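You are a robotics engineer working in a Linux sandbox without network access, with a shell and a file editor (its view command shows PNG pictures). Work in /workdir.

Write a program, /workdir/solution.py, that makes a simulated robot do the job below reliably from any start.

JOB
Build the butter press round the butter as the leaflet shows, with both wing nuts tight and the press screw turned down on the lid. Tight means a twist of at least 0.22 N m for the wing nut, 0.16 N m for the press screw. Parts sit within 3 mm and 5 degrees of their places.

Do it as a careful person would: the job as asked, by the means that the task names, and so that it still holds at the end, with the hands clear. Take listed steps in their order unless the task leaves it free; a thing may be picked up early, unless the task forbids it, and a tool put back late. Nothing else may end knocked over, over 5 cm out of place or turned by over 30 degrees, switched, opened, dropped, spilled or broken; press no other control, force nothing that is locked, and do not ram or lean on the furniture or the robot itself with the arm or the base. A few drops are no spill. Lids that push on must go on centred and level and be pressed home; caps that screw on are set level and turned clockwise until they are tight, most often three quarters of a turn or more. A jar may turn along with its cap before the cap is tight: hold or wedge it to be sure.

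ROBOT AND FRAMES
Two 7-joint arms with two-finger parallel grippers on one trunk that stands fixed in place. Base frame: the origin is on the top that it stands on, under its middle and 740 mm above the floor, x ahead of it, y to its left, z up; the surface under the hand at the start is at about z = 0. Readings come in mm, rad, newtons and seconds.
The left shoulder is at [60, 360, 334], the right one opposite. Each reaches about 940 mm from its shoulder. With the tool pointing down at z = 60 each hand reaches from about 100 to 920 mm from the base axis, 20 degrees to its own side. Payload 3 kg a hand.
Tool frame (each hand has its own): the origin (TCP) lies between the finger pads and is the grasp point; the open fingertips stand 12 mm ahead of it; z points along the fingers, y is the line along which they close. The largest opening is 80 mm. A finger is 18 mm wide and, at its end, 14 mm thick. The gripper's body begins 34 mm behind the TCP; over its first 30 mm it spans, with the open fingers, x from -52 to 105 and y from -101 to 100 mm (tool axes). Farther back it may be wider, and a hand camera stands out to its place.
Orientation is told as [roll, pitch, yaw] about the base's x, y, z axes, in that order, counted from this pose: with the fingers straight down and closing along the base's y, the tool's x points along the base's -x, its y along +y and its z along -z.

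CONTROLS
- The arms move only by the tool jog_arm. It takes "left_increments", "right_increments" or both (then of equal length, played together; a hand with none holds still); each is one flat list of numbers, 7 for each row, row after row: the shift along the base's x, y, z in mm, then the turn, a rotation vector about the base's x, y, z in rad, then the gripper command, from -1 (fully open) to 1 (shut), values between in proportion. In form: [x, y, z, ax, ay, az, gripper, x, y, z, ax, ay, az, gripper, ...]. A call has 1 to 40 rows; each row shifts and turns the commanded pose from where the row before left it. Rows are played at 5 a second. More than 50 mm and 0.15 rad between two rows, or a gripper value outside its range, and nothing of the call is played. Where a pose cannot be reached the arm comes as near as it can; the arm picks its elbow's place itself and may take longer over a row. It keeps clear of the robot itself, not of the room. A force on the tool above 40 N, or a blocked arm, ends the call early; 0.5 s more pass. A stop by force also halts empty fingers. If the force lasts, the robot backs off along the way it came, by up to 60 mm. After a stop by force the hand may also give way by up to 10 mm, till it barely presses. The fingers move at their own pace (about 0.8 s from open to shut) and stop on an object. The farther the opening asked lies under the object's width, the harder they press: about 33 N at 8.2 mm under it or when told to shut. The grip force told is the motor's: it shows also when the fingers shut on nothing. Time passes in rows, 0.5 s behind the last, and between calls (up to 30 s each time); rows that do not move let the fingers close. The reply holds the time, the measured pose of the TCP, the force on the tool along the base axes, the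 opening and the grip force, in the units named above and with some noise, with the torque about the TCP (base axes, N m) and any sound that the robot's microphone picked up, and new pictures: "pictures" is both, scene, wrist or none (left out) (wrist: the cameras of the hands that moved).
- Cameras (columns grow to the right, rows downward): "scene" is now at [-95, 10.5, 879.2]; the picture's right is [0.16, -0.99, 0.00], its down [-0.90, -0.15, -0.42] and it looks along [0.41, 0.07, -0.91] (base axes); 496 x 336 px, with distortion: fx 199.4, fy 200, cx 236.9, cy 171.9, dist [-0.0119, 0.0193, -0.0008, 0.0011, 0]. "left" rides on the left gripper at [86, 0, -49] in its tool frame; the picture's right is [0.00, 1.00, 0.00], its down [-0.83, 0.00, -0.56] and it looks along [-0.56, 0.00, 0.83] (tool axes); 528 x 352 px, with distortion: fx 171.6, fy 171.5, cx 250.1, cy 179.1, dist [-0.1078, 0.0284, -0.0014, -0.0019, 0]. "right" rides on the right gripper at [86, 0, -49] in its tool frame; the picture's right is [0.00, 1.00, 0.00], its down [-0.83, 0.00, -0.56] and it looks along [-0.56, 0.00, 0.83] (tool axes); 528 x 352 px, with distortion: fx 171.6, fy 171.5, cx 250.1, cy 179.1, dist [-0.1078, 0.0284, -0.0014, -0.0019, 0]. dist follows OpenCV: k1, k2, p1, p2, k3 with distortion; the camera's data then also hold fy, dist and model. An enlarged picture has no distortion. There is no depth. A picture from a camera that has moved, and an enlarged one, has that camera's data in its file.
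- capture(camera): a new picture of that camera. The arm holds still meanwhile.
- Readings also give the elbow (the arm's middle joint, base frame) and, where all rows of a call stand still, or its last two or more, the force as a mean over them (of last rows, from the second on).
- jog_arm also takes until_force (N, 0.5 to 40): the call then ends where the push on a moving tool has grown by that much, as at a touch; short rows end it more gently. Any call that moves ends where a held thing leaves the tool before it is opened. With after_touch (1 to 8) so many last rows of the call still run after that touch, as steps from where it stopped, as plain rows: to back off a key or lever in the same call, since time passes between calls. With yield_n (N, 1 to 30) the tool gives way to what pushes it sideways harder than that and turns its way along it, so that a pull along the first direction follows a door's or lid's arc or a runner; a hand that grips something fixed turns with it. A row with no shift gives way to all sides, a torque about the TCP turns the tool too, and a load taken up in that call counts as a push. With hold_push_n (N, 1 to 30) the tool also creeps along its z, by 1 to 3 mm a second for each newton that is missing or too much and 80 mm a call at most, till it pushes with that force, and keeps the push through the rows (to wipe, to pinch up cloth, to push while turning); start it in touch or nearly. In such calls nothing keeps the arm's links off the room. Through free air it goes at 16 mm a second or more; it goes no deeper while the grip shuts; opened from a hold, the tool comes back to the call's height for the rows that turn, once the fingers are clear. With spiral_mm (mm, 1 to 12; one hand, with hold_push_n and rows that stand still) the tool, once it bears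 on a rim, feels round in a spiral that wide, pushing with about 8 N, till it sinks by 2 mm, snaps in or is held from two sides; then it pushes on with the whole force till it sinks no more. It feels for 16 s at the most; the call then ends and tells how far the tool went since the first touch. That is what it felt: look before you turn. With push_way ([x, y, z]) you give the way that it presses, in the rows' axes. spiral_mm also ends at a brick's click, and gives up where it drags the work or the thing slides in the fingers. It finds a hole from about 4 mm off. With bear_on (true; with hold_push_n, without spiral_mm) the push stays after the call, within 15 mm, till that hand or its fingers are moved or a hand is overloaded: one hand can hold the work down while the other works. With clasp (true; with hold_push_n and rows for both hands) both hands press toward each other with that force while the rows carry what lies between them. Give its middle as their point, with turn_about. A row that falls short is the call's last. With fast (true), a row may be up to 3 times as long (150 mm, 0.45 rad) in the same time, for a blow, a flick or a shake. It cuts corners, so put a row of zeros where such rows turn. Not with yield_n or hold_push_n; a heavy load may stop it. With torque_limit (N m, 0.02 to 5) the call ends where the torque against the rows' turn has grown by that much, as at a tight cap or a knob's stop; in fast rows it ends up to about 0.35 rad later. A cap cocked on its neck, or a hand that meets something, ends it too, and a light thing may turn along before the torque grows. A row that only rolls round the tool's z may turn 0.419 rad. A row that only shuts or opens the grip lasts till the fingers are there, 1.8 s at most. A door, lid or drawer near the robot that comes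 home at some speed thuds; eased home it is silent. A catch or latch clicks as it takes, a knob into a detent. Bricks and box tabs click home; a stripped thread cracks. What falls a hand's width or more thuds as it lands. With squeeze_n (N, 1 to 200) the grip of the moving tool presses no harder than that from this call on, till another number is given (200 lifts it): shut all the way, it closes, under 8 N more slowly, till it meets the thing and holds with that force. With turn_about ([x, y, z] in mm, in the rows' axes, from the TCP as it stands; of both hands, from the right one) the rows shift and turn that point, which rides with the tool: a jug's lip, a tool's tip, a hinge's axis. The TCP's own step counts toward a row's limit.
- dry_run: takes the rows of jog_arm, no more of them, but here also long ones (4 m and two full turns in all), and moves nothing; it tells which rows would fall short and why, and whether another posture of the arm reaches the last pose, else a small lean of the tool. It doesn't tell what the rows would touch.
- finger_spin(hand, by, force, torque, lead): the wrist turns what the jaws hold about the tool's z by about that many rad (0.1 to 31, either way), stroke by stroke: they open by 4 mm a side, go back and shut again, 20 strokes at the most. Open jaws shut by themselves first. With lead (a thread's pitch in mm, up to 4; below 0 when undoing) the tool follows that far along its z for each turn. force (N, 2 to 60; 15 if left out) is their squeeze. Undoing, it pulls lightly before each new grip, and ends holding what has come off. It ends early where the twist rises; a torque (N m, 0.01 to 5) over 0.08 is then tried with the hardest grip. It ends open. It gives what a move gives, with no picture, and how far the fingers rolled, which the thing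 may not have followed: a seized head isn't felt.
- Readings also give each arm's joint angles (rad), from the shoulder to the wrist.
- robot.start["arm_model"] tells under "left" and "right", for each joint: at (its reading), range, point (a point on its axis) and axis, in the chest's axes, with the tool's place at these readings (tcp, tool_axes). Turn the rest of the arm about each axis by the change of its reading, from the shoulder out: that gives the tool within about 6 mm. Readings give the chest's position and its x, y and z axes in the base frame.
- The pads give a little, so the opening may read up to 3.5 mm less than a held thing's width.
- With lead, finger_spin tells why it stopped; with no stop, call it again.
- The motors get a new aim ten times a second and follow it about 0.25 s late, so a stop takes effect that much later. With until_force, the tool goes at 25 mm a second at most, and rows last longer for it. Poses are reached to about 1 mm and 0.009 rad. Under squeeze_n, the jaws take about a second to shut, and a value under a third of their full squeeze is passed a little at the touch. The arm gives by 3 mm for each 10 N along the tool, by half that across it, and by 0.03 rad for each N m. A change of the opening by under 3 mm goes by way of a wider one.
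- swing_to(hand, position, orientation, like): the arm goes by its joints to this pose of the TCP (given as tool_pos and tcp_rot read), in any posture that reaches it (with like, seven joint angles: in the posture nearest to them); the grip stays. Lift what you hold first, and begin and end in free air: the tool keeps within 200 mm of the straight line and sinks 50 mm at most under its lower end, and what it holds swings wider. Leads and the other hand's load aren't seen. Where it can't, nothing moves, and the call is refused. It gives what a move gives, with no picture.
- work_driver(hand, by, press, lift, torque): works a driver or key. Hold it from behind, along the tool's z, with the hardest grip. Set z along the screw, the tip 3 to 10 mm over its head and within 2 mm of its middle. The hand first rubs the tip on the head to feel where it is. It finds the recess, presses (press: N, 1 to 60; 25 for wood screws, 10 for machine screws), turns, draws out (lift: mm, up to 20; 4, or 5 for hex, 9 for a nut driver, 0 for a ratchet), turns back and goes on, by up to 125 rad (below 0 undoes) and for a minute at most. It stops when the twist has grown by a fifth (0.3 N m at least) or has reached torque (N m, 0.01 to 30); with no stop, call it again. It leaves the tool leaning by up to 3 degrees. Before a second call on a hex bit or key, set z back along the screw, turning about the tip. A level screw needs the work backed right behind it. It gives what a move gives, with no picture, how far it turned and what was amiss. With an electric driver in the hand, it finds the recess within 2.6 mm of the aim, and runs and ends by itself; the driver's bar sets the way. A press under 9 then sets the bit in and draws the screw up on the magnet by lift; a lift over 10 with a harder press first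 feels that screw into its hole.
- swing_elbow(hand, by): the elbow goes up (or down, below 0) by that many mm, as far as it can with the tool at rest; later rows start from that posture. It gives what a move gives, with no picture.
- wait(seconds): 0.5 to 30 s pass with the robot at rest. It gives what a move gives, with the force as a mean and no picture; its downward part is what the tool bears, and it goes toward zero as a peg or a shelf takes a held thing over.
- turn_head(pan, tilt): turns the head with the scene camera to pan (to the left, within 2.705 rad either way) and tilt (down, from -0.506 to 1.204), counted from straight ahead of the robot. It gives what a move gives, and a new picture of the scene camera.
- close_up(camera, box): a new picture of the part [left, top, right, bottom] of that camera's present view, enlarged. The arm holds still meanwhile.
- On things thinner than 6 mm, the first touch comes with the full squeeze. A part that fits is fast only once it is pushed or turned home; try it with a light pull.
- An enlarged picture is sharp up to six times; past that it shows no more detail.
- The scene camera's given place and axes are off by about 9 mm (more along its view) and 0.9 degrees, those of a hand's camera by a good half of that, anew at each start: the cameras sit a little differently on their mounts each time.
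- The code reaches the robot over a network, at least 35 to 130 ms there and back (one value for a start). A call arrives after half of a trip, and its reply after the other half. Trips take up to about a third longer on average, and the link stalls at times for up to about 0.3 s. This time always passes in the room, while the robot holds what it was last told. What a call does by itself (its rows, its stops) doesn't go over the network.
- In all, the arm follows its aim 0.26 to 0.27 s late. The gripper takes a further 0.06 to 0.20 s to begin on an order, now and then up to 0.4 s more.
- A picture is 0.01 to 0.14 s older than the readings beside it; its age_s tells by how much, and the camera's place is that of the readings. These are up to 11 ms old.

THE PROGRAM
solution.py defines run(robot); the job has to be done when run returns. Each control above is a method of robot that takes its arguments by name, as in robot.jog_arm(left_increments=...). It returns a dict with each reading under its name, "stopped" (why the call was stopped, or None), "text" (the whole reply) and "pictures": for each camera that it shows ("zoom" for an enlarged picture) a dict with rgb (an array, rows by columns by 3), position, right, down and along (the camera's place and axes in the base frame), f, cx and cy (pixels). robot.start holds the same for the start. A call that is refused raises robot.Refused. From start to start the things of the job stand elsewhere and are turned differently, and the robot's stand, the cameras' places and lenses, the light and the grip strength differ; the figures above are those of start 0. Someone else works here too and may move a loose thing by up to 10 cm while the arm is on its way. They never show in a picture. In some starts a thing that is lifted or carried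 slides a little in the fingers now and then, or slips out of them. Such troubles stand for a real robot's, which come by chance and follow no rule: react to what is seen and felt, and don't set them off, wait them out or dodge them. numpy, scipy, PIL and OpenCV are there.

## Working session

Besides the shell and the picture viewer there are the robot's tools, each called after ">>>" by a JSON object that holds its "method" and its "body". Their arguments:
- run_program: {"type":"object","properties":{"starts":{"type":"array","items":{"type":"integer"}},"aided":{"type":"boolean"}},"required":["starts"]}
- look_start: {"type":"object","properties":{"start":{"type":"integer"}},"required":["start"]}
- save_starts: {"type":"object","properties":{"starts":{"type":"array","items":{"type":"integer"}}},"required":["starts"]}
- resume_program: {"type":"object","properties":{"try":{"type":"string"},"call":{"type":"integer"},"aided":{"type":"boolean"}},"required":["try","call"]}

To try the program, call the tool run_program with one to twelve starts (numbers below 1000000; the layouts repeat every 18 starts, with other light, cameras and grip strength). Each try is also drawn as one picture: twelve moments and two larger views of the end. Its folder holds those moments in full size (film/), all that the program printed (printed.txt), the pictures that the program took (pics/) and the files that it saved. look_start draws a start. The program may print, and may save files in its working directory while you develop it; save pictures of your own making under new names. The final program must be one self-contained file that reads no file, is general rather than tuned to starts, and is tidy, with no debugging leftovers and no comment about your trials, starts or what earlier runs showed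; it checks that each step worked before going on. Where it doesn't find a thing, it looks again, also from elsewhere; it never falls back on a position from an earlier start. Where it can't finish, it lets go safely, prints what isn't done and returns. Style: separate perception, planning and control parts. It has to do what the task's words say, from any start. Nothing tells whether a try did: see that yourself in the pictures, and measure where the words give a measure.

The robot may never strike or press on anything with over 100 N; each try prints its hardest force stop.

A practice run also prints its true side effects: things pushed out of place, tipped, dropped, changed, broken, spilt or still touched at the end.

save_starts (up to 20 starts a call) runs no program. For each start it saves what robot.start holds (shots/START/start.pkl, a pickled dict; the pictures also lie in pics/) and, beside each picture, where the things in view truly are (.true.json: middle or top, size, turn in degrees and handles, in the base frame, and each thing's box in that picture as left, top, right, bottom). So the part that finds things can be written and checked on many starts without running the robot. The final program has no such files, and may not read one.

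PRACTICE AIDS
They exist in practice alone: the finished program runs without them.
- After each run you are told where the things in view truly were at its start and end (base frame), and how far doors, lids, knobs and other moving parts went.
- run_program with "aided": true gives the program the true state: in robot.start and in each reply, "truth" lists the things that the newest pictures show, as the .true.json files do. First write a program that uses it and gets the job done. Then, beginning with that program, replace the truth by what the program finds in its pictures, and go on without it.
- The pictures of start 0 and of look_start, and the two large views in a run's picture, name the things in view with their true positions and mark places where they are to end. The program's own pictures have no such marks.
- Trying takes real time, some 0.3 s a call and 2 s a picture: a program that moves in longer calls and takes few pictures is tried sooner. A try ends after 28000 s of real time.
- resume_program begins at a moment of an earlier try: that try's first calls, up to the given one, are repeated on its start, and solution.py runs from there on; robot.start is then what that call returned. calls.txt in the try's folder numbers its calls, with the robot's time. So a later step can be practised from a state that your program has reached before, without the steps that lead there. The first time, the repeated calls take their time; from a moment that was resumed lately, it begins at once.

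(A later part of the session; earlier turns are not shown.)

```bash
cd /workdir && cat src/d_planning.py
```

```text
# ======================================================================================
# Planning
# ======================================================================================

READY_HEIGHT = 330.0    # an empty hand swings from place to place at this height
LOOK_HEIGHT = 70.0      # the hand looks at a part from this far above its grasp
HOVER_HEIGHT = 9.0      # and at the seat with the part this far above all that it could touch
APPROACH_GAP = 16.0     # how much wider than a part the fingers open to take it
RELEASE_GAP = 7.0       # and to let it go
ROW = 40.0, 0.13        # the longest shift and turn of one row
WORK_AREA = (120, 600), (-420, 540)     # where parts may be set down
MOULD = Shape().solid(span(80), span(50), (TOP, RIM + 20))
TRUNK = Thing("trunk", Shape().cylinder(0, 0, 40, (0, 900))
              .cylinder(60, 360, 52, (0, 420)).cylinder(60, -360, 52, (0, 420)))
ARM_FEET = Thing("feet", Shape().solid((-100, 140), (260, 460), (0, 60)).solid((-100, 140), (-460, -260), (0, 60)))


@dataclass(eq=False)
class Step:
    """One step of the leaflet: where its parts go on the board, and how they may be held."""
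    name: str
    seats: list
    entry: float            # how far over its seat the part comes clear
    depth: float            # how far it must rise from where it comes, and the fingers over it
    width: float            # its thickness between the pads
    floor: float            # the height on it down to which the fingertips may reach
    headings: tuple         # of the hand; at zero the fingers close along the part's y
    offsets: tuple = (0,)
    tilts: tuple = (0,)
    squeeze: float = 200
    push: float = 12
    torque: float = 0       # what a threaded part is tightened to
    lead_in: float = None   # how far over its seat it meets what guides it, if that is less than entry

    def __post_init__(self):
        self.lead_in = self.lead_in or self.entry

    def grasps(self):
        """Tool poses in the part's frame, each with a cost that favours the upright and central ones."""
        for yaw, offset, tilt in itertools.product(self.headings, self.offsets, self.tilts):
            height = self.floor + 12 * np.cos(tilt) + 9.5 * np.sin(tilt)
            cost = abs(offset - 8 * tilt) / 12 + tilt * (20 if self.torque else 3)
            yield cost, turn(z=yaw) @ shift(offset, 0, height) @ turn(y=tilt) @ DOWN

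    def alike(self, seat):
        """The poses in which the part fills a seat equally well."""
        period = np.pi / 4 if self.torque else KINDS[self.name].period
        return [seat @ turn(z=yaw) for yaw in np.arange(0, 6.2, period)]


ALONG, ACROSS, AROUND = (0, np.pi), span(np.pi / 2), tuple(np.arange(12) * np.pi / 6)
TILTS = 0, 0.15, 0.3, 0.45, 0.6
STEPS = {step.name: step for step in [
    Step("plate", [shift(z=TOP - 6)], 6, 15, 53, 8.5, ALONG, (-20, -10, 0, 10, 20), TILTS, push=8),
    Step("butter", [shift(z=TOP + 12)], 2, 30, 48, 14, ALONG, (-20, -10, 0, 10), TILTS, squeeze=14, push=3),
    Step("side", [shift(0, -34.5, TOP - 10), shift(0, 34.5, TOP - 10) @ turn(z=np.pi)], 64, 18, 14, 64.5,
         ALONG, (0,), TILTS[:4], lead_in=10),
    Step("end", [shift(x, 0, TOP) for x in span(56.5)], 64, 22, 13, 54.5, ACROSS, (0, 5, 10, 15, 20), TILTS[2:]),
    Step("clamp", [shift(x, 0, RIM - 29) for x in span(70.5)], 29, 12, 13, 29.8, ACROSS, (15, 20, 25, 30, 35), TILTS),
    Step("lid", [shift(z=RIM - 12)], 14, 22, 24, 16, AROUND, (0,), TILTS[:4], push=6),
    Step("crossbar", [shift(z=SHOULDER)], 32, 22, 34, 3, ALONG, range(-90, 91, 15), (0, 0.25, 0.5)),
    Step("nut", [shift(x, 0, SHOULDER + 20) for x in span(POST)], 12, 25, 17, 1.5, ALONG, (0,), TILTS[:3],
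         push=4, torque=0.36),
    Step("screw", [shift(z=RIM + 22)], 36, 22, 40.5, 53, AROUND, push=4, torque=0.27),
]}


def raised(pose, height):
    return shift(z=height) @ pose


def camera_over(target, distance, yaw, pitch, camera):
    """The tool pose from which a hand's camera, whose pose in the tool is given, looks at a point."""
    pose = turn(z=yaw) @ turn(y=pitch) @ DOWN
    return shift(*(target - apply(pose @ camera, [0, 0, distance]))) @ pose


def hand_heading(tool):
    return float(np.arctan2(-tool[0, 1], tool[1, 1]))


def path(start, end, extra_turns=0, row=ROW, eased=True):
    """Row by row from one tool pose to another; the heading changes the short way, plus whole turns."""
    spin = wrap(hand_heading(end) - hand_heading(start)) + 2 * np.pi * extra_turns
    tip = rotation_vector(inverse(turn(z=spin) @ start) @ end)
    way = end[:3, 3] - start[:3, 3]
    length = max(norm(way) / row[0], (np.hypot(spin, norm(tip)) + abs(tip[2])) / row[1], 1e-3)
    shares = np.linspace(0, 1, int(np.ceil(length * (1.57 if eased else 1))) + 1)[1:]
    poses = []
    for share in (1 - np.cos(np.pi * shares)) / 2 if eased else shares:
        poses.append(turn(z=share * spin) @ start @ turn(*share * tip))
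        poses[-1][:3, 3] = start[:3, 3] + share * way
    return poses


def stroke(start, axis, angle, drop=0.0, row=0.13):
    """Row by row a turn about an upright axis through a point, sinking evenly by drop."""
    shares = np.linspace(0, 1, int(np.ceil(abs(angle) / row)) + 1)[1:]
    return [shift(*axis) @ shift(z=-share * drop) @ turn(z=share * angle) @ shift(*-axis) @ start for share in shares]


class Obstacles:
    """Things as oriented boxes, to measure how far something keeps from them."""

    def __init__(self, things):
        boxes = [thing.shape.hull_boxes() for thing in things]
        self.centres = np.vstack([apply(thing.pose, box.mean(1)) for thing, box in zip(things, boxes)])
        self.halves = np.vstack([(box[:, 1] - box[:, 0]) / 2 for box in boxes])
        self.axes = np.vstack([[thing.pose[:3, :3].T] * len(box) for thing, box in zip(things, boxes)])

    def clearance(self, shape, pose):
        """A lower bound on the gap, by separating axes; below zero they overlap."""
        boxes, own = shape.hull_boxes(), pose[:3, :3].T
        crossed = np.cross(own[None, :, None], self.axes[:, None]).reshape(-1, 9, 3)
        ways = unit(np.concatenate([np.broadcast_to(own, self.axes.shape), self.axes, crossed], axis=1))
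        apart = np.abs(ways @ apply(pose, boxes.mean(1)).T - ways @ self.centres[:, :, None])
        apart -= np.abs(ways @ own.T) @ (boxes[:, 1] - boxes[:, 0]).T / 2
        apart -= np.abs(ways @ self.axes.transpose(0, 2, 1)) @ self.halves[:, :, None]
        return float(np.where(np.abs(ways).sum(2, keepdims=True) > 0.5, apart, -np.inf).max(1).min())


def is_clear(poses, loads, obstacles, gap=14):
    """loads are the shapes that move with the tool, each with its pose in the tool's frame."""
    return all(obstacles.clearance(shape, pose @ place) > gap for pose in poses for shape, place in loads)


@dataclass
class Route:
    """Tool poses row by row, the joint angles at their end, and the least room that the joints had."""
    poses: list
    joints: np.ndarray
    room: float = np.inf


class Arm:
    """The kinematics of one arm."""

    ROOM = 0.1          # how far, in rad, moves should keep from the joints' ends
    STRETCHED = 0.55    # joint 4 when the arm is as good as straight
    WRIST = 210, 88     # from the TCP back to the last link, and from there across to the wrist
    FOLDED = 240        # the wrist keeps this far from the shoulder where it has the choice

    def __init__(self, model, chest):
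        self.zero, self.limits = np.array(model["at"]), np.array(model["range"], float)
        self.limits[3, 0] = self.STRETCHED
        self.points, self.axes = np.array(model["point"]) + chest, unit(np.array(model["axis"]))
        self.tool = shift(*np.add(model["tcp"], chest))
        self.tool[:3, :3] = Rotation.from_matrix(np.transpose(model["tool_axes"])).as_matrix()
        self.descents = {}

    def forward(self, joints):
        """The tool's pose, and its Jacobian."""
        links = np.tile(np.eye(4), (7, 1, 1))
        links[:, :3, :3] = Rotation.from_rotvec(self.axes * (joints - self.zero)[:, None]).as_matrix()
        links[:, :3, 3] = self.points - np.einsum("kij,kj->ki", links[:, :3, :3], self.points)
        links = np.array(list(itertools.accumulate(links, np.matmul)))
        points = np.einsum("kij,kj->ki", links[:, :3, :3], self.points) + links[:, :3, 3]
        axes = np.einsum("kij,kj->ki", links[:, :3, :3], self.axes)
        pose = links[-1] @ self.tool
        return pose, np.hstack([np.cross(axes, pose[:3, 3] - points), axes]).T

    def follow(self, route, poses):
        """The route carried on through these poses with the least joint motion; joints rest at their ends."""
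        joints, room, weights = route.joints, route.room, np.array([1, 1, 1, 300, 300, 300])
        for target in poses + poses[-1:]:
            pose, jacobian = self.forward(joints)
            jacobian, error = jacobian * weights[:, None], difference(pose, target) * weights
            step, free = np.zeros(7), np.ones(7, bool)
            for _ in range(2):
                part = jacobian * free
                wish = joints + step + part.T @ np.linalg.solve(part @ part.T + 25 * np.eye(6), error - jacobian @ step)
                step, free = wish.clip(*self.limits.T) - joints, wish == wish.clip(*self.limits.T)
                if free.all():
                    break
            joints = joints + step
            room = min(room, (np.abs(self.limits.T - joints).min(0) * [1, 1, 1, 2, 1, 1, 0.6]).min())
            if norm(error - jacobian @ step) > 3 or np.abs(step).max() > 0.6:
                return Route(route.poses + poses, joints, -1)
        return Route(route.poses + poses, joints, room)

    def posture(self, pose):
        """A route that consists of this pose alone, reached with the elbow straight up."""
        way = pose[:3, 3] - self.points[0]
        joints = np.array([self.axes[0, 2] * np.arctan2(way[1], way[0]), 0, 0, 1.9, 0, 1.2, 0])
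        spin = np.sign(self.axes[6, 2]) * (hand_heading(pose) - hand_heading(self.forward(joints)[0]))
        joints[6] = self.limits[6].mean() + wrap(spin - self.limits[6].mean())
        route = self.follow(Route([], joints), path(self.forward(joints)[0], pose, row=(70, 0.3), eased=False))
        return Route([pose], route.joints, route.room)

    def fold(self, pose):
        """How far the wrist is from the shoulder."""
        way = apply(inverse(pose), self.points[0]) + [0, 0, self.WRIST[0]]
        return np.hypot(way[2], np.hypot(*way[:2]) - self.WRIST[1])

    def outward(self, pose, least=FOLDED):
        """The pose moved away from the shoulder, if need be, till the arm need not fold too much."""
        for _ in range(8):
            lack = least - self.fold(pose)
            if lack < 0.3:
                break
            pose = shift(*lack * unit((pose[:3, 3] - self.points[0]) * [1, 1, 0])) @ pose
        return pose

    def leg(self, start, end, extra_turns=0):
        """A path that bends round the shoulder where the straight one would come too near it."""
        least, poses = min(self.FOLDED, self.fold(start), self.fold(end)), [start]
        for pose in path(start, end, extra_turns):
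            bent = self.outward(pose, least)
            too_far = norm(bent[:3, 3] - poses[-1][:3, 3]) > ROW[0] + 5
            poses += path(poses[-1], bent, eased=False) if too_far else [bent]
        return poses[1:]

    def through(self, route, waypoints):
        """The route carried on through waypoints, turning whichever way round the wrist can."""
        for end in waypoints:
            start = route.poses[-1]
            if route.room < 0 or np.allclose(start, end, atol=1e-4):
                continue
            options = [self.follow(route, self.leg(start, end))]
            wrist = options[0].joints[6] - self.limits[6].mean()
            if abs(wrist) > np.ptp(self.limits[6]) / 2 - 3 * self.ROOM:
                options.append(self.follow(route, self.leg(start, end, -np.sign(wrist * self.axes[6, 2]))))
            route = max(options, key=lambda option: option.room)
        return route

    def over(self, pose, height):
        return self.outward(raised(pose, height - pose[2, 3]))

    def ready(self, pose):
        """High above a pose, but well in front of the trunk and the shoulders."""
        return self.over(shift(max(300 - pose[0, 3], 0)) @ pose, READY_HEIGHT)

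    def way_down(self, pose, depth):
        """Waypoints from the ready pose: above all things, where the hand looks, and plumb down to the pose."""
        look = self.outward(raised(pose, max(LOOK_HEIGHT, depth)))
        return [self.over(pose, max(look[2, 3], 210)), look, raised(pose, depth), pose]

    def descent(self, pose, depth):
        key = pose.tobytes(), depth
        if key not in self.descents:
            hopeless = self.fold(pose) > 735 or self.fold(raised(pose, depth)) < 180
            self.descents[key] = (Route([pose], self.zero, -1) if hopeless else
                                  self.through(self.posture(self.ready(pose)), self.way_down(pose, depth)))
        return self.descents[key]

    def reaches(self, pose, depth=30):
        return self.descent(pose, depth).room >= 0

    def transit(self, route, end, loads, obstacles):
        """The route carried on to a pose: up, across at a clear height, and down. Also its waypoints."""
        start = route.poses[-1]
        lowest = max(start[2, 3], end[2, 3])
        for by_middle in False, True:
            levels = (level for level in np.arange(lowest, max(lowest, 340) + 1, 20)
                      if is_clear(self.crossing(start, end, level, by_middle, row=(50, 0.6)), loads, obstacles))
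            for level in itertools.islice(levels, 3):
                over = self.crossing(start, end, level, by_middle, row=(np.inf, np.inf))
                climb = self.through(route, over[:1])
                across = self.through(climb, over[1:])
                whole = self.through(across, [end])
                stretches = ((whole.poses[len(route.poses):len(climb.poses)], 1),
                             (whole.poses[len(climb.poses):len(across.poses):2], 10),
                             (whole.poses[len(across.poses):], 1))
                if whole.room >= 0 and all(is_clear(poses, loads, obstacles, gap) for poses, gap in stretches):
                    return whole, over + [end]
        return None, []

    def crossing(self, start, end, level, by_middle, row):
        """Poses on a level way from above one pose to above another; the hand may turn over the table's middle."""
        over = [self.over(start, level), self.over(end, level)]
        if by_middle:
            over[1:1] = [shift(400, 0, level) @ shift(*-pose[:3, 3]) @ pose for pose in over]
        return over[:1] + [pose for a, b in zip(over, over[1:]) for pose in path(a, b, row=row, eased=False)]


@dataclass(eq=False)
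class Plan:
    """Which hand takes which part how, and to which pose."""
    cost: float
    hand: "Hand"
    part: Thing
    grasp: np.ndarray       # the tool in the part's frame
    goal: np.ndarray        # the part in the base frame
    route: Route = None     # from the ready pose to the goal
    waypoints: list = None  # from the lifted part to above the goal


def crowding(tool, opening, obstacles):
    """What it costs that the hand comes near other things in this pose."""
    body = obstacles.clearance(HAND_BODY, tool)
    fingers = obstacles.clearance(finger_shape(opening), tool) if body > 2.5 else 0
    return np.inf if fingers < 0.3 else (max(13 - body, 0) / 4) ** 2 + max(1.5 - fingers, 0) / 2


def plan_route(step, plan, entry, obstacles):
    """The whole way of a plan from the ready pose to the part's goal, or None."""
    arm, pick, place = plan.hand.arm, plan.part.pose @ plan.grasp, plan.goal @ plan.grasp
    if not (arm.reaches(pick, step.depth) and arm.reaches(place, entry + HOVER_HEIGHT)):
        return None
    route = arm.descent(pick, step.depth)
    if not is_clear(route.poses[::2], [(hand_shape(step.width + APPROACH_GAP), shift())], obstacles, gap=-0.5):
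        return None
    loads = [(hand_shape(step.width), shift()), (plan.part.shape, inverse(plan.grasp))]
    route = arm.through(route, [raised(pick, step.depth)])
    route, plan.waypoints = arm.transit(route, raised(place, entry + HOVER_HEIGHT), loads, obstacles)
    route = route and arm.through(route, [place])
    if route and entry and step.torque:
        route = arm.follow(route, stroke(place, plan.goal[:3, 3], -np.pi - 0.2))
    return route if route and route.room >= 0 else None


def plan_moves(step, parts, goals, hands, scene, seated=True, dearest=25):
    """Ways to bring one of the parts to one of the goals, the best first."""
    plans, obstacles = [], {part: Obstacles([thing for thing in scene if thing is not part]) for part in parts}
    for part, (cost, grasp) in itertools.product(parts, step.grasps()):
        cost += crowding(part.pose @ grasp, step.width + APPROACH_GAP, obstacles[part])
        for goal in goals if cost < dearest else []:
            total = cost + crowding(goal @ grasp, step.width + RELEASE_GAP, obstacles[part])
            total += abs(wrap(heading(goal) - heading(part.pose))) / 6
            plans += [Plan(total + hand.reluctance(part.pose), hand, part, grasp, goal) for hand in hands]
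    while plans:
        plan = min(plans, key=lambda plan: plan.cost)
        plans.remove(plan)
        if plan.cost > dearest:
            return
        if plan.route:
            yield plan
            continue
        plan.route = plan_route(step, plan, step.entry if seated else 0, obstacles[plan.part])
        if plan.route:
            plan.cost += 4 * max(1 - plan.route.room / Arm.ROOM, 0) + max(len(plan.route.poses) - 70, 0) / 40
            plans.append(plan)


def free_spots(part, scene):
    """Poses on the table where the part would stand clear of all else, the best first."""
    obstacles, spots = Obstacles([thing for thing in scene if thing is not part]), []
    low, high = np.array(WORK_AREA).T
    yaws = heading(part.pose) + np.array([0, -0.15, 0.15, -0.8, 0.8, np.pi / 2])
    for x, y, yaw in itertools.product(*(np.arange(*ends, 20) for ends in WORK_AREA), yaws):
        pose = shift(x, y) @ turn(z=yaw)
        corners = apply(pose, part.shape.corners())[:, :2]
        if (corners > low).all() and (corners < high).all():
            gap = obstacles.clearance(part.shape, raised(pose, 1))
            if gap > 8:
                spots.append((norm(pose[:2, 3] - part.pose[:2, 3]) / 15 - min(gap, 30), pose))
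    return [pose for _, pose in sorted(spots, key=lambda pair: pair[0])]


def plan_detours(step, part, goals, hands, scene, later=(), dearest=5):
    """Ways to set a part down where a hand can take it on to a goal, also with the later things about."""
    future = [thing for thing in scene if thing is not part] + list(later)
    obstacles, opening = Obstacles(future), step.width + APPROACH_GAP
    grasps = sorted(step.grasps(), key=lambda pair: pair[0])
    grasps = [(cost, grasp) for cost, grasp in grasps if cost < dearest]
    givers = [hand for hand in hands if any(hand.arm.reaches(part.pose @ grasp, step.depth) for _, grasp in step.grasps())]
    takers = [hand for hand in hands if any(hand.arm.reaches(goal @ grasp) for goal in goals for _, grasp in grasps)]
    spots = (spot for spot in free_spots(part, future)
             if all(any(280 < hand.arm.fold(raised(spot, 125) @ DOWN) < 660 for hand in group) for group in (givers, takers))
             and any(cost + crowding(spot @ grasp, opening, obstacles) < dearest - 1 for cost, grasp in grasps))
    for spot in itertools.islice(spots, 25):
        there = next(plan_moves(step, [part], step.alike(spot)[::4 if step.torque else 1], givers, scene, False), None)
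        moved = part.at(spot)
        if there and next(plan_moves(step, [moved], goals, takers, future + [moved], dearest=dearest), None):
            yield there


def plan_rake(bar, scene):
    """Where open fingers dip in behind a bar that lies too near something, and where they draw it to."""
    step, others = STEPS[bar.name], Obstacles([thing for thing in scene if thing is not bar])
    frame = bar.pose @ turn(z=np.pi / 2 * np.sign(bar.pose[0, 1]))      # its x points away from the robot
    upright = min(step.grasps(), key=lambda pair: pair[0])[1]
    pulls = [(-distance * frame[:3, 0]) for distance in range(0, 100, 4)]
    gaps = [min(others.clearance(HAND_BODY, shift(*pull) @ bar.pose @ upright),
                others.clearance(bar.shape, shift(*pull) @ bar.pose) + 4, 14) for pull in pulls]
    pull = pulls[int(np.argmax(gaps))]
    if gaps[0] > 8 or not pull.any():
        return None
    rakes = []
    for tilt, along in itertools.product((0, 0.1, 0.17, 0.25), (0, -20, 20)):
        dip = frame @ shift(step.width / 2 + 14 + 4 * tilt, along, 22 + 9.5 * tilt) @ turn(y=-tilt) @ DOWN
        end = shift(*(pull - 4 * frame[:3, 0])) @ dip
        gap = min(others.clearance(hand_shape(70), pose) for pose in (dip, end))
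        rakes.append((min(gap, 10) - 5 * tilt - abs(along) / 20, dip, end))
    gap, dip, end = max(rakes, key=lambda rake: rake[0])
    note('rake', gap, pull)  # DEBUG
    return dip, end
```

```bash
cd /workdir && cat src/e_control.py src/f_job.py
```

```text
# ======================================================================================
# Control
# ======================================================================================

class Trouble(Exception):
    """A step did not go as planned; it may be tried again."""


class Dropped(Trouble):
    """The held part left the fingers."""


class Hand:
    """One arm with its gripper and its camera. aim is the pose that it was last sent to."""

    def __init__(self, robot, side):
        self.robot, self.side, self.sign = robot, side, 1 if side == "left" else -1
        self.arm = Arm(robot.start["arm_model"][side], np.array(robot.start["chest position"]))
        self.read(robot.start)
        self.aim, self.opening = self.pose, 80.0
        self.mount = Thing("camera mount", None)
        self.lens = robot.start["pictures"][side]
        self.camera = inverse(self.pose) @ View(self.lens, self.mount).stated
        self.front = shift(480, self.sign * 300, 400) @ DOWN
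        self.rest = shift(200, self.sign * 730, 420) @ turn(z=self.sign * 1.2) @ DOWN

    def read(self, reply):
        self.pose = shift(*reply[f"{self.side}_tool_pos"])
        self.pose[:3, :3] = Rotation.from_euler("xyz", reply[f"{self.side}_tcp_rot"]).as_matrix() @ DOWN[:3, :3]
        self.joints = np.array(reply[f"{self.side}_joint angles"])
        self.width = reply[f"{self.side}_grip_width"]
        self.force = np.array(reply[f"{self.side}_force"])
        self.torque = np.array(reply[f"{self.side}_ft_torque"])

    def reluctance(self, pose):
        """A small cost that leaves each side of the table to its own hand."""
        return -self.sign * pose[1, 3] / 300

    def here(self):
        return Route([self.aim], self.joints)

    def increments(self, poses):
        rows = [[*difference(a, b), 1 - self.opening / 40] for a, b in zip([self.aim] + poses, poses)]
        return {f"{self.side}_increments": np.ravel(rows).tolist()}

    def can_follow(self, route):
        """Asks the robot whether it could go this way."""
        poses = route.poses[::-int(np.ceil(len(route.poses) / 40))][::-1]
        try:
            text = self.robot.dry_run(**self.increments(poses))["text"]
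        except self.robot.Refused:
            return True     # too long to be asked in one piece; each move is still checked as it ends
        note('dry', text[:200] if "every row" not in text else 'ok')  # DEBUG
        return "every row is in reach" in text

    def play(self, poses, **options):
        """Goes through the poses, one a row. Tells why the move was stopped, or None."""
        for first in range(0, len(poses), 40):
            batch = poses[first:first + 40]
            reply = self.robot.jog_arm(**self.increments(batch), **options)
            self.read(reply)
            self.aim = self.pose if reply["stopped"] else batch[-1]
            self.reply = reply  # DEBUG
            if reply["stopped"]:
                "row's line" in reply["stopped"] or note('stop', reply["stopped"], self.pose[:3, 3], self.force, self.torque)  # DEBUG
                if "left the tool" in reply["stopped"]:
                    raise Dropped("the part slipped out of the fingers")
                return reply["stopped"]
        return None

    def travel(self, poses):
        """A move through free air, which must arrive."""
        if self.play(poses + poses[-1:]):
            raise Trouble("the hand met something on its way")
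        error = difference(self.pose, self.aim)
        if norm(error[:3]) > 6 or norm(error[3:]) > 0.05:
            note('short', error, self.joints)  # DEBUG
            self.aim = self.pose
            raise Trouble("the arm fell short")

    def go(self, pose):
        self.travel(path(self.aim, pose))

    def go_by(self, *waypoints):
        """Goes through waypoints, bending round the shoulder and turning the way that the wrist can."""
        self.travel(self.arm.through(self.here(), waypoints).poses[1:] or [self.aim])

    def try_swing(self, pose):
        angles = Rotation.from_matrix((pose @ DOWN)[:3, :3]).as_euler("xyz")
        try:
            reply = self.robot.swing_to(hand=self.side, position=pose[:3, 3].tolist(), orientation=angles.tolist(),
                                        like=self.arm.posture(pose).joints.tolist())
        except self.robot.Refused:
            note('refused', self.side, self.pose[:3, 3], pose[:3, 3])  # DEBUG
            return False
        self.read(reply)
        self.aim = self.pose if reply["stopped"] else pose
        if np.abs(self.joints - self.arm.posture(pose).joints).max() > .1: note('swing', self.side, difference(self.pose, pose), self.joints - self.arm.posture(pose).joints)  # DEBUG
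        if reply["stopped"]:
            raise Trouble("the hand met something on its way")
        return True

    def swing(self, pose):
        """Takes the empty hand to a pose high up, with the arm in its usual posture; tells whether it could."""
        if self.pose[2, 3] < READY_HEIGHT - 10:
            self.go_by(self.arm.over(self.aim, max(self.aim[2, 3], 210)), self.arm.ready(self.aim))
        return self.try_swing(pose) or self.try_swing(self.front) and self.try_swing(pose)

    def retire(self):
        """Takes the hand out of the other one's way."""
        if norm(self.pose[:3, 3] - self.rest[:3, 3]) > 20:
            self.swing(self.rest)

    def touch(self, pose, force, row=4.0):
        """Goes slowly and straight toward a pose; tells whether it met something on the way."""
        start, way = self.aim, difference(self.aim, pose)
        stopped = self.play(path(start, pose, row=(row, 0.05), eased=False), until_force=force)
        if stopped and "on the row's line" in stopped:
            self.aim = advance(start, way * (difference(start, self.pose)[:3] @ way[:3]) / (way[:3] @ way[:3]))
        return bool(stopped)

    def set_opening(self, opening, **options):
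        self.opening = float(np.clip(opening, 0, 80))
        self.play([self.aim], **options)

    def look(self, points):
        """An undistorted close-up that shows the points as large as can be."""
        local = apply(inverse(self.pose @ self.camera), points)
        rays = (local[:, :2] / local[:, 2:].clip(min=1)).clip(-1.6, 1.6)
        square = (rays ** 2).sum(1, keepdims=True).clip(max=2.5)
        k1, k2 = self.lens["dist"][:2]
        pixels = rays * (1 + k1 * square + k2 * square ** 2) * self.lens["f"] + [self.lens["cx"], self.lens["cy"]]
        whole = np.array(self.lens["rgb"].shape[1::-1], float)
        low, high = pixels.min(0).clip(0, whole), pixels.max(0).clip(0, whole)
        size = whole * np.clip(((high - low) / whole).max(), 1 / 6, 1)
        corner = ((low + high - size) / 2).clip(0, whole - size)
        reply = self.robot.close_up(camera=self.side, box=np.r_[corner, corner + size].round().astype(int).tolist())
        fingers = Thing("fingers", visible_hand(self.width), self.pose)
        return View(reply["pictures"]["zoom"], self.mount, [fingers])


# ======================================================================================
# The job
# ======================================================================================

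MOUNT_PLAY = np.array([5, 5, 10, 0.012, 0.012, 0.012])      # how far a camera may sit from its stated pose
IN_HAND = np.array([4, 0.6, 4, 0.01, 0.1, 0.01])            # and a part from where it was gripped, in tool axes
PRESS_PLAY = np.array([3, 3, 0.3, 0.002, 0.002, 0.03])
SEARCH = [(0, 0), (0, 0), (1.2, 0), (-1.2, 0), (0, 1.2), (0, -1.2), (1.3, 1.3), (-1.3, -1.3), (1.3, -1.3), (-1.3, 1.3),
          (2.4, 0), (-2.4, 0)]


class Job:
    """Keeps track of the things on the table and works through the leaflet."""

    def __init__(self, robot):
        self.hands = self.left, self.right = Hand(robot, "left"), Hand(robot, "right")
        self.press = None       # the board with all that is built on it
        self.things = []        # all else on the table
        self.open_seats = {name: list(step.seats) for name, step in STEPS.items()}

    @property
    def scene(self):
        return [self.press, TRUNK] + self.things

    def others(self, part):
        return [thing for thing in self.scene if thing is not part]

    def take_turn(self, hand):
        for other in self.hands:
            if other is not hand:
                other.retire()

    # ---- Looking over the table ----

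    def overview(self, hand, x, y):
        """A view from high above a point of the table."""
        self.take_turn(hand)
        hand.swing(camera_over(np.array([x + 64, y, 0]), 440, 0, 0.596, hand.camera))
        hand.set_opening(80)
        return hand.look([(x + a, y + b, 0) for a in span(240) for b in span(340)])

    def calibrate(self):
        """Finds the board, and from views round it how the two cameras really sit."""
        views = []
        for hand in self.hands:
            hand.go(hand.front)
        for hand in self.hands:
            views.append(self.overview(hand, 336, 60))
            self.press = self.press or detect([PlanView(views[-1])], "board", [], least=0.3)
            if not self.press:
                raise Trouble("the board was not found")
            middle = apply(self.press.pose, [0, 0, 40])
            for yaw, pitch in (-1.4, 0.45), (0.3, 0.05):
                hand.go(camera_over(middle, 300, hand.sign * yaw, pitch, hand.camera))
                views.append(hand.look(apply(self.press.pose, self.press.shape.corners())))
        loose = {self.press: ON_TABLE, self.left.mount: MOUNT_PLAY, self.right.mount: MOUNT_PLAY}
        fit(views, [self.press], loose, [self.press], 12)
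        scores = [agreement([view], self.press, []) for view in views]
        note('calibrated', scores, [difference(shift(), hand.mount.pose) for hand in self.hands], self.press)  # DEBUG
        if min(scores) < 0.5:
            raise Trouble("the views of the board do not agree")

    def survey(self):
        """Lists anew all that stands on the table."""
        plans = [PlanView(self.overview(*place)) for place in
                 ((self.right, 336, 60), (self.right, 336, -240), (self.left, 336, 360))]
        found = [self.press] + [leaflet for plan in plans for leaflet in plan.leaflets()]
        for name in list(KINDS)[1:]:
            for _ in self.open_seats.get(name, [None]):
                thing = detect(plans, name, found)
                note('found', name, thing)  # DEBUG
                if thing:
                    found.append(thing)
                    if name == "butter":
                        found.append(Thing("dish", DISH, thing.pose))
        self.things = found[1:] + [box for plan in plans for box in plan.clutter(found + [ARM_FEET])]

    # ---- Taking and carrying ----

    def get_ready(self, plans):
        """The first plan that the robot finds within its reach, with the hand swung to its beginning."""
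        refused = []
        for plan in plans:
            posture = plan.hand, plan.part, plan.grasp[:3, :3].round(2).tolist()
            if refused.count(posture) < 2:
                self.take_turn(plan.hand)
                if plan.hand.swing(plan.route.poses[0]) and plan.hand.can_follow(plan.route):
                    return plan
                refused.append(posture)
                note('  no', plan.part.name, plan.hand.side, plan.cost, plan.grasp[:3, 3], lean(plan.grasp), plan.route.room)  # DEBUG
        return None

    def choose(self, step):
        parts = [thing for thing in self.things if thing.name == step.name]
        if not parts:
            raise Trouble(f"the {step.name} was not found")
        goals = [self.press.pose @ pose for seat in self.open_seats[step.name] for pose in step.alike(seat)]
        plan = self.get_ready(plan_moves(step, parts, goals, self.hands, self.scene))
        if not plan:
            raise Trouble(f"no hand can bring the {step.name} to its place")
        note('plan', step.name, plan.hand.side, plan.cost, plan.grasp[:3, 3], lean(plan.grasp), plan.route.room)  # DEBUG
        return plan

    def look_closely(self, hand, part):
        view = hand.look(apply(part.pose, 1.3 * part.shape.corners()))
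        before = part.pose
        score = settle([view], part, self.scene)
        note('close look', score, difference(before, part.pose)[:2], part, view)  # DEBUG
        if score < 0.45 or abs(wrap(heading(part.pose) - heading(before))) > 0.5:
            raise Trouble(f"the {part.name} is not where it was")

    def pick(self, step, plan):
        """Takes the part and lifts it; tells its pose in the tool's frame."""
        hand, part = plan.hand, plan.part
        hand.opening = step.width + APPROACH_GAP
        hand.go_by(*hand.arm.way_down(part.pose @ plan.grasp, step.depth)[:2])
        self.look_closely(hand, part)
        tool = part.pose @ plan.grasp
        hand.go_by(raised(tool, step.depth))
        if hand.touch(tool, 5):
            raise Trouble(f"the fingers met something beside the {step.name}")
        hand.set_opening(0, squeeze_n=step.squeeze)
        note('gripped', hand.width, difference(hand.pose, tool)[:3])  # DEBUG
        if not -4.5 < hand.width - step.width < 2:
            raise Trouble(f"the fingers did not get the {step.name}")
        held = inverse(hand.pose) @ part.pose
        held[1, 3] = inverse(plan.grasp)[1, 3]
        hand.travel(path(hand.aim, raised(hand.aim, step.depth), row=(8, 0.1)))
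        return held

    def rake(self, bar):
        """Draws the crossbar away from the leaflet, where that leaves the hand no room to take it."""
        rake = plan_rake(bar, self.scene)
        if not rake:
            return
        hand = min(self.hands, key=lambda hand: hand.reluctance(bar.pose))
        self.take_turn(hand)
        if not hand.swing(hand.arm.ready(rake[0])):
            raise Trouble("the arm cannot swing to the crossbar")
        hand.opening = 70
        hand.go_by(*(shift(-40) @ pose for pose in hand.arm.way_down(rake[0], 25)[:2]))
        self.look_closely(hand, bar)
        dip, end = plan_rake(bar, self.scene) or rake
        hand.go(raised(dip, 25))
        if hand.touch(dip, 4):
            raise Trouble("the fingers met something behind the crossbar")
        stopped = hand.touch(end, 6)
        note('raked', stopped, difference(dip, hand.pose))  # DEBUG
        bar.pose = shift(*(hand.aim - dip)[:3, 3] - 4 * unit((end - dip)[:3, 3])) @ bar.pose
        hand.go(shift(*3 * unit((dip - end)[:3, 3])) @ hand.aim)
        hand.go(raised(hand.aim, LOOK_HEIGHT))
        self.look_closely(hand, bar)

    # ---- Fitting ----

    def sight(self, step, plan, held, seat):
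        """Measures the held part and the press in one picture; tells the part's pose in the tool's frame."""
        hand, part = plan.hand, plan.part
        part.pose = hand.pose @ held
        corners = 1.2 * part.shape.corners()
        view = hand.look(np.vstack([apply(part.pose, corners), apply(self.press.pose @ seat, corners),
                                    apply(self.press.pose, [(x, y, TOP) for x in span(80) for y in span(45)])]))
        before = self.press.pose
        fit([view], [self.press], {self.press: PRESS_PLAY}, self.scene)
        play = IN_HAND + [0, 0, 0, 0, 0, 0.2 * (step.name in ("lid", "nut"))]
        fit([view], [part], {part: play}, self.scene, pivot=inverse(held))
        note('sight', agreement([view], self.press, self.scene), difference(before, self.press.pose), agreement([view], part, self.scene), difference(held, inverse(hand.pose) @ part.pose), view, part, self.press)  # DEBUG
        self.press.pose = shift(*self.press.pose[:2, 3]) @ turn(z=heading(self.press.pose))
        return inverse(hand.pose) @ part.pose

    def push_home(self, step, hand, home):
        """Lowers the held part from above its seat; tells whether it got there."""
        hand.go(raised(home, step.entry + 5))
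        if step.entry > step.lead_in and hand.touch(raised(home, step.lead_in + 3), 4):
            return False
        if not hand.touch(raised(home, step.lead_in - 5), step.push, row=1.5):
            hand.touch(raised(home, -6), step.push, row=3)
        gap = hand.pose[2, 3] - home[2, 3]
        if 1.2 < gap < step.lead_in - 2 and not step.torque:
            hand.touch(raised(home, -6), 1.5 * step.push, row=1.5)
        note('insert', gap, difference(home, hand.pose), hand.force, hand.torque)  # DEBUG
        return hand.pose[2, 3] - home[2, 3] < (1.8 if not step.torque else 99)

    def insert(self, step, plan, held, seat):
        """Tries the part on its seat, and if it catches, a little beside it."""
        hand = plan.hand
        for offset in SEARCH:
            held = self.sight(step, plan, held, seat)
            home = self.press.pose @ shift(*offset) @ seat @ inverse(held)
            if self.push_home(step, hand, home):
                return held
            hand.travel(path(hand.aim, raised(home, step.entry + HOVER_HEIGHT), row=(8, 0.1)))
        raise Trouble(f"the {step.name} does not go in")

    def tighten(self, step, plan, held):
        hand = plan.hand
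        for count in range(30):
            start = hand.pose
            hand.aim = start
            axis = (start @ held)[:3, 3]
            stopped = hand.play(stroke(start, axis, -np.pi, row=0.2 if lean(start) < 0.02 else 0.13), torque_limit=step.torque, hold_push_n=step.push)
            note('stroke', count, hand.pose[:3, 3], hand_heading(hand.pose), hand.force, hand.torque, hand.width, stopped, hand.reply["text"])  # DEBUG
            if stopped:
                return
            hand.aim = hand.pose
            hand.set_opening(52)
            hand.travel(stroke(hand.aim, axis, np.pi, row=0.4 if lean(start) < 0.02 else 0.13))
            hand.set_opening(0)
        raise Trouble(f"the {step.name} does not come tight")

    def release(self, step, plan):
        hand = plan.hand
        hand.set_opening(step.width + RELEASE_GAP)
        hand.travel(path(hand.aim, raised(hand.aim, step.depth), row=(8, 0.1)))
        hand.go_by(hand.arm.outward(raised(hand.aim, 40)))

    def verify(self, step, plan, seat):
        hand, part = plan.hand, plan.part
        view = hand.look(apply(self.press.pose, self.press.shape.corners()))
        fit([view], [self.press], {self.press: PRESS_PLAY}, self.scene)
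        part.pose = self.press.pose @ seat
        fit([view], [part], {part: np.array([3, 3, 3, 0.05, 0.05, 0.05])}, self.scene)
        note('verify', agreement([view], part, self.scene), difference(seat, inverse(self.press.pose) @ part.pose), view, part, self.press)  # DEBUG
        self.press.pose = shift(*self.press.pose[:2, 3]) @ turn(z=heading(self.press.pose))

    def fit_part(self, step):
        plan = self.choose(step)
        seat = inverse(self.press.pose) @ plan.goal
        held = self.pick(step, plan)
        plan.hand.go_by(*plan.waypoints)
        held = self.insert(step, plan, held, seat)
        if step.torque:
            self.tighten(step, plan, held)
        self.release(step, plan)
        self.verify(step, plan, seat)
        self.things.remove(plan.part)
        self.press.shape = self.press.shape.joined(plan.part.shape, seat)
        seats = self.open_seats[step.name]
        del seats[int(np.argmin([norm((other - seat)[:3, 3]) for other in seats]))]

    def work(self):
        if not self.press:
            self.calibrate()
            self.survey()
        for step in STEPS.values():
            if step.name == "butter" and self.open_seats["butter"]:
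                self.rake(next(thing for thing in self.things if thing.name == "crossbar"))
            while self.open_seats[step.name]:
                checkpoint(self)  # DEBUG
                self.fit_part(step)


def run(robot):
    Job(robot).work()
```

```bash
cd /workdir && cat build.py dev.py x2.py x3.py lg scenes.py t2.py
```

```text
import glob,sys,re
def text(files): return ''.join(open(f).read() for f in files)
src=text(sorted(glob.glob('/workdir/src/[a-y]_*.py')))
dev=open('/workdir/dev.py').read()
open('/workdir/lib.py','w').write(src+dev+'\ndef note(*a): pass\n')
if len(sys.argv)>1:
    if sys.argv[1]=='final': out=''.join(l for l in src.splitlines(True) if not l.rstrip().endswith('# DEBUG'))
    else:
        out=src+dev
        if len(sys.argv)>2 and sys.argv[2]!='-': out=out.replace('RESUME = None','RESUME = %r'%('/workdir/runs/'+sys.argv[2]))
        out+=text(sys.argv[3:])
    open('/workdir/solution.py','w').write(out)


import pickle, time, traceback, os, copy
RESUME = None
_log, _views, _state = [], [], dict(calls=0, clock=0, truth=None, job=None)
NAMES={'press board':'board','pattern plate':'plate','butter block':'butter','long mould side':'side','short mould end':'end','brass clamp':'clamp','pressing lid':'lid','crossbar':'crossbar','wing nut':'nut','press screw':'screw','grooved block':'rack','holding block':'block'}
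def _fmt(a):
    if isinstance(a, Thing):
        s = f"<{a.name} {_fmt(a.pose[:3,3])} {np.degrees(heading(a.pose)):.1f}"
        c = [t for t in _state['truth'] or [] if NAMES.get(t['name']) == a.name]
        if c:
            t = min(c, key=lambda t: norm(np.array(t['centre']) - a.centre()))
            s += f" err {_fmt(a.centre() - t['centre'])} {(np.degrees(heading(a.pose)) - t['yaw'] + 90) % 180 - 90:.1f} t{t['tilt']}"
        return s + ">"
    if isinstance(a, View): return f"v{a.number}"
    if isinstance(a, np.ndarray) and a.shape == (6,): return _fmt(a[:3]) + '(' + ' '.join('%.0f' % (1000 * v) for v in a[3:]) + ')'
    if isinstance(a, (list, tuple, np.ndarray)): return '[' + ' '.join(_fmt(v) for v in a) + ']'
    if isinstance(a, (float, np.floating)): return ('%.2f' if abs(a) < 3 else '%.1f') % a
    return str(a)
def note(*a):
    _out.write(f"{_state['calls']:4d} {_state['clock']:6.1f} " + ' '.join(_fmt(x) for x in a) + '\n'); _out.flush()
    for v in a:
        if isinstance(v, View) and _state['job'] and _state['job'].press:
            _views.append((a[0], v.number, [copy.copy(t) for t in _state['job'].scene], [copy.copy(t) for t in a if isinstance(t, Thing)], v.mount.pose.copy()))
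_shots = {}
_look = Hand.look
def _logged_look(self, points):
    v = _look(self, points); v.number = _state['calls']
    _shots[v.number] = dict(pic=_state['pic'], hand=self.side, pose=self.pose, width=self.width, mount=self.mount.pose, truth=_state['truth'])
    return v
Hand.look = _logged_look
class Proxy:
    def __init__(s, robot): s._r, s.start, s.Refused = robot, robot.start, robot.Refused
    def __getattr__(s, name):
        if name.startswith('_'): raise AttributeError(name)
        def call(**k):
            _state['calls'] += 1
            r = getattr(s._r, name)(**k)
            _state['clock'] = r.get('clock', _state['clock'])
            if r.get('pictures'):
                _state['pic'] = list(r['pictures'].values())[0]
                if r.get('truth'): _state['truth'] = r['truth']
            return r
        return call
def checkpoint(job):
    robots = [h.robot for h in job.hands]
    for h in job.hands: h.robot = None; h.arm.descents = {}; h.reply = None
    _dump((job, _state['calls']), f"state{_state['calls']}.pkl")
    for h, r in zip(job.hands, robots): h.robot = r
    note('CHECKPOINT')
_CLASSES = {c.__name__: c for c in (Job, Hand, Arm, Thing, Shape, Kind, Route, Plan)}
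class _P(pickle.Pickler):
    def persistent_id(s, o): return o.__name__ if isinstance(o, type) and _CLASSES.get(o.__name__) is o else None
    def reducer_override(s, o):
        if _CLASSES.get(type(o).__name__) is type(o): return object.__new__, (type(o),), o.__dict__
        return NotImplemented
class _U(pickle.Unpickler):
    def persistent_load(s, n): return _CLASSES[n]
def _dump(o, f):
    with open(f, 'wb') as h: _P(h).dump(o)
def load(f):
    with open(f, 'rb') as h: return _U(h).load()
def run(robot):
    global _out
    _out = open('log.txt', 'w'); robot = Proxy(robot); t0 = time.time()
    if RESUME:
        job, _state['calls'] = load(RESUME)
        for h in job.hands: h.robot = robot
        for n, seats in job.open_seats.items(): seats[:] = [min(STEPS[n].seats, key=lambda x: norm((x - o)[:3, 3])) for o in seats]
        for t in job.things:
            if t.kind: t.kind = KINDS[t.name]; t.shape = t.kind.shape
    else: job = Job(robot)
    _state['job'] = job
    try: job.work()
    except Exception as e:
        note('FAILED', traceback.format_exc()); print('FAILED', repr(e))
    note('END', time.time() - t0, time.process_time())
    _dump((_shots, _views), 'views.pkl')

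_work=Job.work
def _w(self):
    if not self.press:
        self.calibrate(); self.survey()
        if self.press.pose[0,3]<285:
            for n in 'plate butter side end clamp lid'.split(): self.open_seats[n]=[]
            self.rake(next(thing for thing in self.things if thing.name == "crossbar"))
    _work(self)
Job.work=_w

def _t(self, step, plan, held):
    hand = plan.hand
    axis = (hand.aim @ held)[:3, 3]; total=0
    for count in range(16):
        for k in range(4):
            stopped = hand.play(stroke(hand.aim, axis, -np.pi/4, row=.1), torque_limit=step.torque)
            total+=45
            hand.play([hand.aim]*3)
            f,t=hand.force,hand.torque
            z=hand.pose[2,3]
            if not stopped and f[2]<2.5: hand.play([raised(hand.aim,(f[2]-4)*.3)]*3)
            note('turn', total, (hand.pose@held)[:3,3]-[*axis[:2],0], f, t[2], hand.force[2], hand.width, bool(stopped))
            if stopped: break
        if stopped: break
        hand.set_opening(52)
        hand.travel(stroke(hand.aim, axis, np.pi, row=0.4))
        hand.set_opening(0); hand.play([hand.aim]*3); note('regrip',hand.force,hand.width)
    hand.set_opening(60)
    hand.go(raised(hand.aim,35))
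    note('img',hand.look(apply(shift(*axis),[(-30,-30,-20),(30,30,20),(30,-30,0),(-30,30,0)])))
Job.tighten=_t
def _r(self, step, plan):
    hand=plan.hand
    if not step.torque: hand.set_opening(step.width + RELEASE_GAP)
    hand.travel(path(hand.aim, raised(hand.aim, step.depth), row=(8, 0.1)))
    hand.go_by(hand.arm.outward(raised(hand.aim, 40)))
Job.release=_r
#!/bin/bash
# lg RUN [from-call] [to-call] [width]
d=$(ls -d /workdir/runs/$1 /workdir/runs/$1* 2>/dev/null | head -1)
grep -v -E ' (detect|found) ' $d/log.txt | awk -v a=${2:-0} -v b=${3:-99999} '($1+0>=a && $1+0<=b) || /^[A-Za-z<]/' | grep -v -E "dry ok|^  File|^    +[~^a-z]|CHECKPOINT|Traceback" | cut -c1-${4:-230}
from t3 import *
def scene_of(s):
    T=truth_scene(s); th=truth_things(T); N=lambda n:[t for t in th if t.name==n]
    for t in th:
        if t.name=='side': pass
    a,b=N('side'); mid=(a.pose[:3,3]+b.pose[:3,3])/2
    if not N('rack'): th.append(Thing('rack',KINDS['rack'].shape,shift(*mid[:2])@turn(z=heading(a.pose)),KINDS['rack']))
    e=min(N('end'),key=lambda t:t.pose[1,3])
    if not N('block'): th.append(Thing('block',KINDS['block'].shape,shift(*e.pose[:2,3])@turn(z=heading(e.pose)),KINDS['block']))
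    th.append(Thing('dish',DISH,N('butter')[0].pose))
    L=[t for t in T if t['name']=='leaflet'] or [dict(centre=[638,70],yaw=-90)]
    th.append(Thing('leaflet',Shape().solid((0,60),span(212),(0,300)),shift(*L[0]['centre'][:2])@turn(z=np.radians(L[0]['yaw']+90))@shift(-99.5)@turn(y=LEAFLET_LEAN)))
    old=pickle.load(open('/workdir/tmp/scene3.pkl','rb'))[0]
    th+=[t for t in old if not t.kind and t.name!='dish' and t.pose[1,3]<-430 and not(t.pose[0,3]<140 and t.pose[1,3]>-440)]
    th.sort(key=lambda t:t.name!='board')
    return th+[TRUNK]
class H:
    def __init__(s,side,st):
        s.side=side; s.arm=Arm(st['arm_model'][side],np.array(st['chest position'])); s.sign=1 if side=='left' else -1
    reluctance=Hand.reluctance
def hands_of(s):
    st=pickle.load(open(f'/workdir/shots/{s}/start.pkl','rb')); return [H(h,st) for h in('left','right')]
from dv import *
import sys,lib,json,glob

np.set_printoptions(precision=1,suppress=True,linewidth=200)
class H:
    def __init__(s,side,st):
        s.side=side; s.arm=Arm(st['arm_model'][side],np.array(st['chest position'])); s.sg=1 if side=='left' else -1
    def reluctance(s,p): return -s.sg*p[1,3]/300
for s in map(int,sys.argv[1:]):
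    scene,_=pickle.load(open(f'tmp/scene{s}.pkl','rb')); st=pickle.load(open(f'shots/{s}/start.pkl','rb'))
    scene=[t for t in scene if not(t.name=='clutter' and t.pose[0,3]<140 and abs(abs(t.pose[1,3])-360)<60)]; scene.append(TRUNK); hands=[H(h,st) for h in('left','right')]; B=scene[0]; built=[]
    print('start',s)
    bar=[t for t in scene if t.name=='crossbar'][0]; t0=time.time()
    rk=plan_rake(bar,scene)
    if rk: 0 and print('  rake',rk[1][:3,3]-rk[0][:3,3],[bool(hh.arm.reaches(rk[0])) for hh in hands]); d=rk[1][:3,3]-rk[0][:3,3]; bar.pose=shift(*(d-4*unit(d)))@bar.pose
    for n,step in STEPS.items():
        seats=list(step.seats)
        while seats:
            t0=time.time()
            parts=[t for t in scene if t.name==n and t not in built]
            goals=[B.pose@g for x in seats for g in step.alike(x)]
            p=next(plan_moves(step,parts,goals,hands,scene),None)
            if p is None:
                q=next(plan_detours(step,parts[0],goals,hands,scene),None); print('   RELAY',n,parts[0].pose[:2,3],q and (q.hand.side,q.goal[:2,3]),time.time()-t0)
                if q: parts[0].pose=q.goal; p=next(plan_moves(step,parts,goals,hands,scene),None)
            if p is None: print('  ',n,'NONE',[t.pose[:2,3] for t in parts],round(time.time()-t0,1)); parts[0].pose=B.pose@seats.pop(); built.append(parts[0]); continue
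            O=Obstacles([t for t in scene if t is not p.part])
            (p.cost>4.5 or n=='crossbar') and print('  ',n,p.part.pose[:2,3],p.hand.side,'cost %.1f'%p.cost,'g',p.grasp[:3,3],'tilt %.2f'%np.arccos(-p.grasp[2,2]),'body',*['%.1f'%O.clearance(HAND_BODY,x@p.grasp) for x in(p.part.pose,p.goal)],'room %.2f'%p.route.room,'rows',len(p.route.poses),'t',round(time.time()-t0,1))
            p.part.pose=p.goal; built.append(p.part)
            seats.pop(int(np.argmin([norm((B.pose@x-p.goal)[:3,3]) for x in seats])))
```

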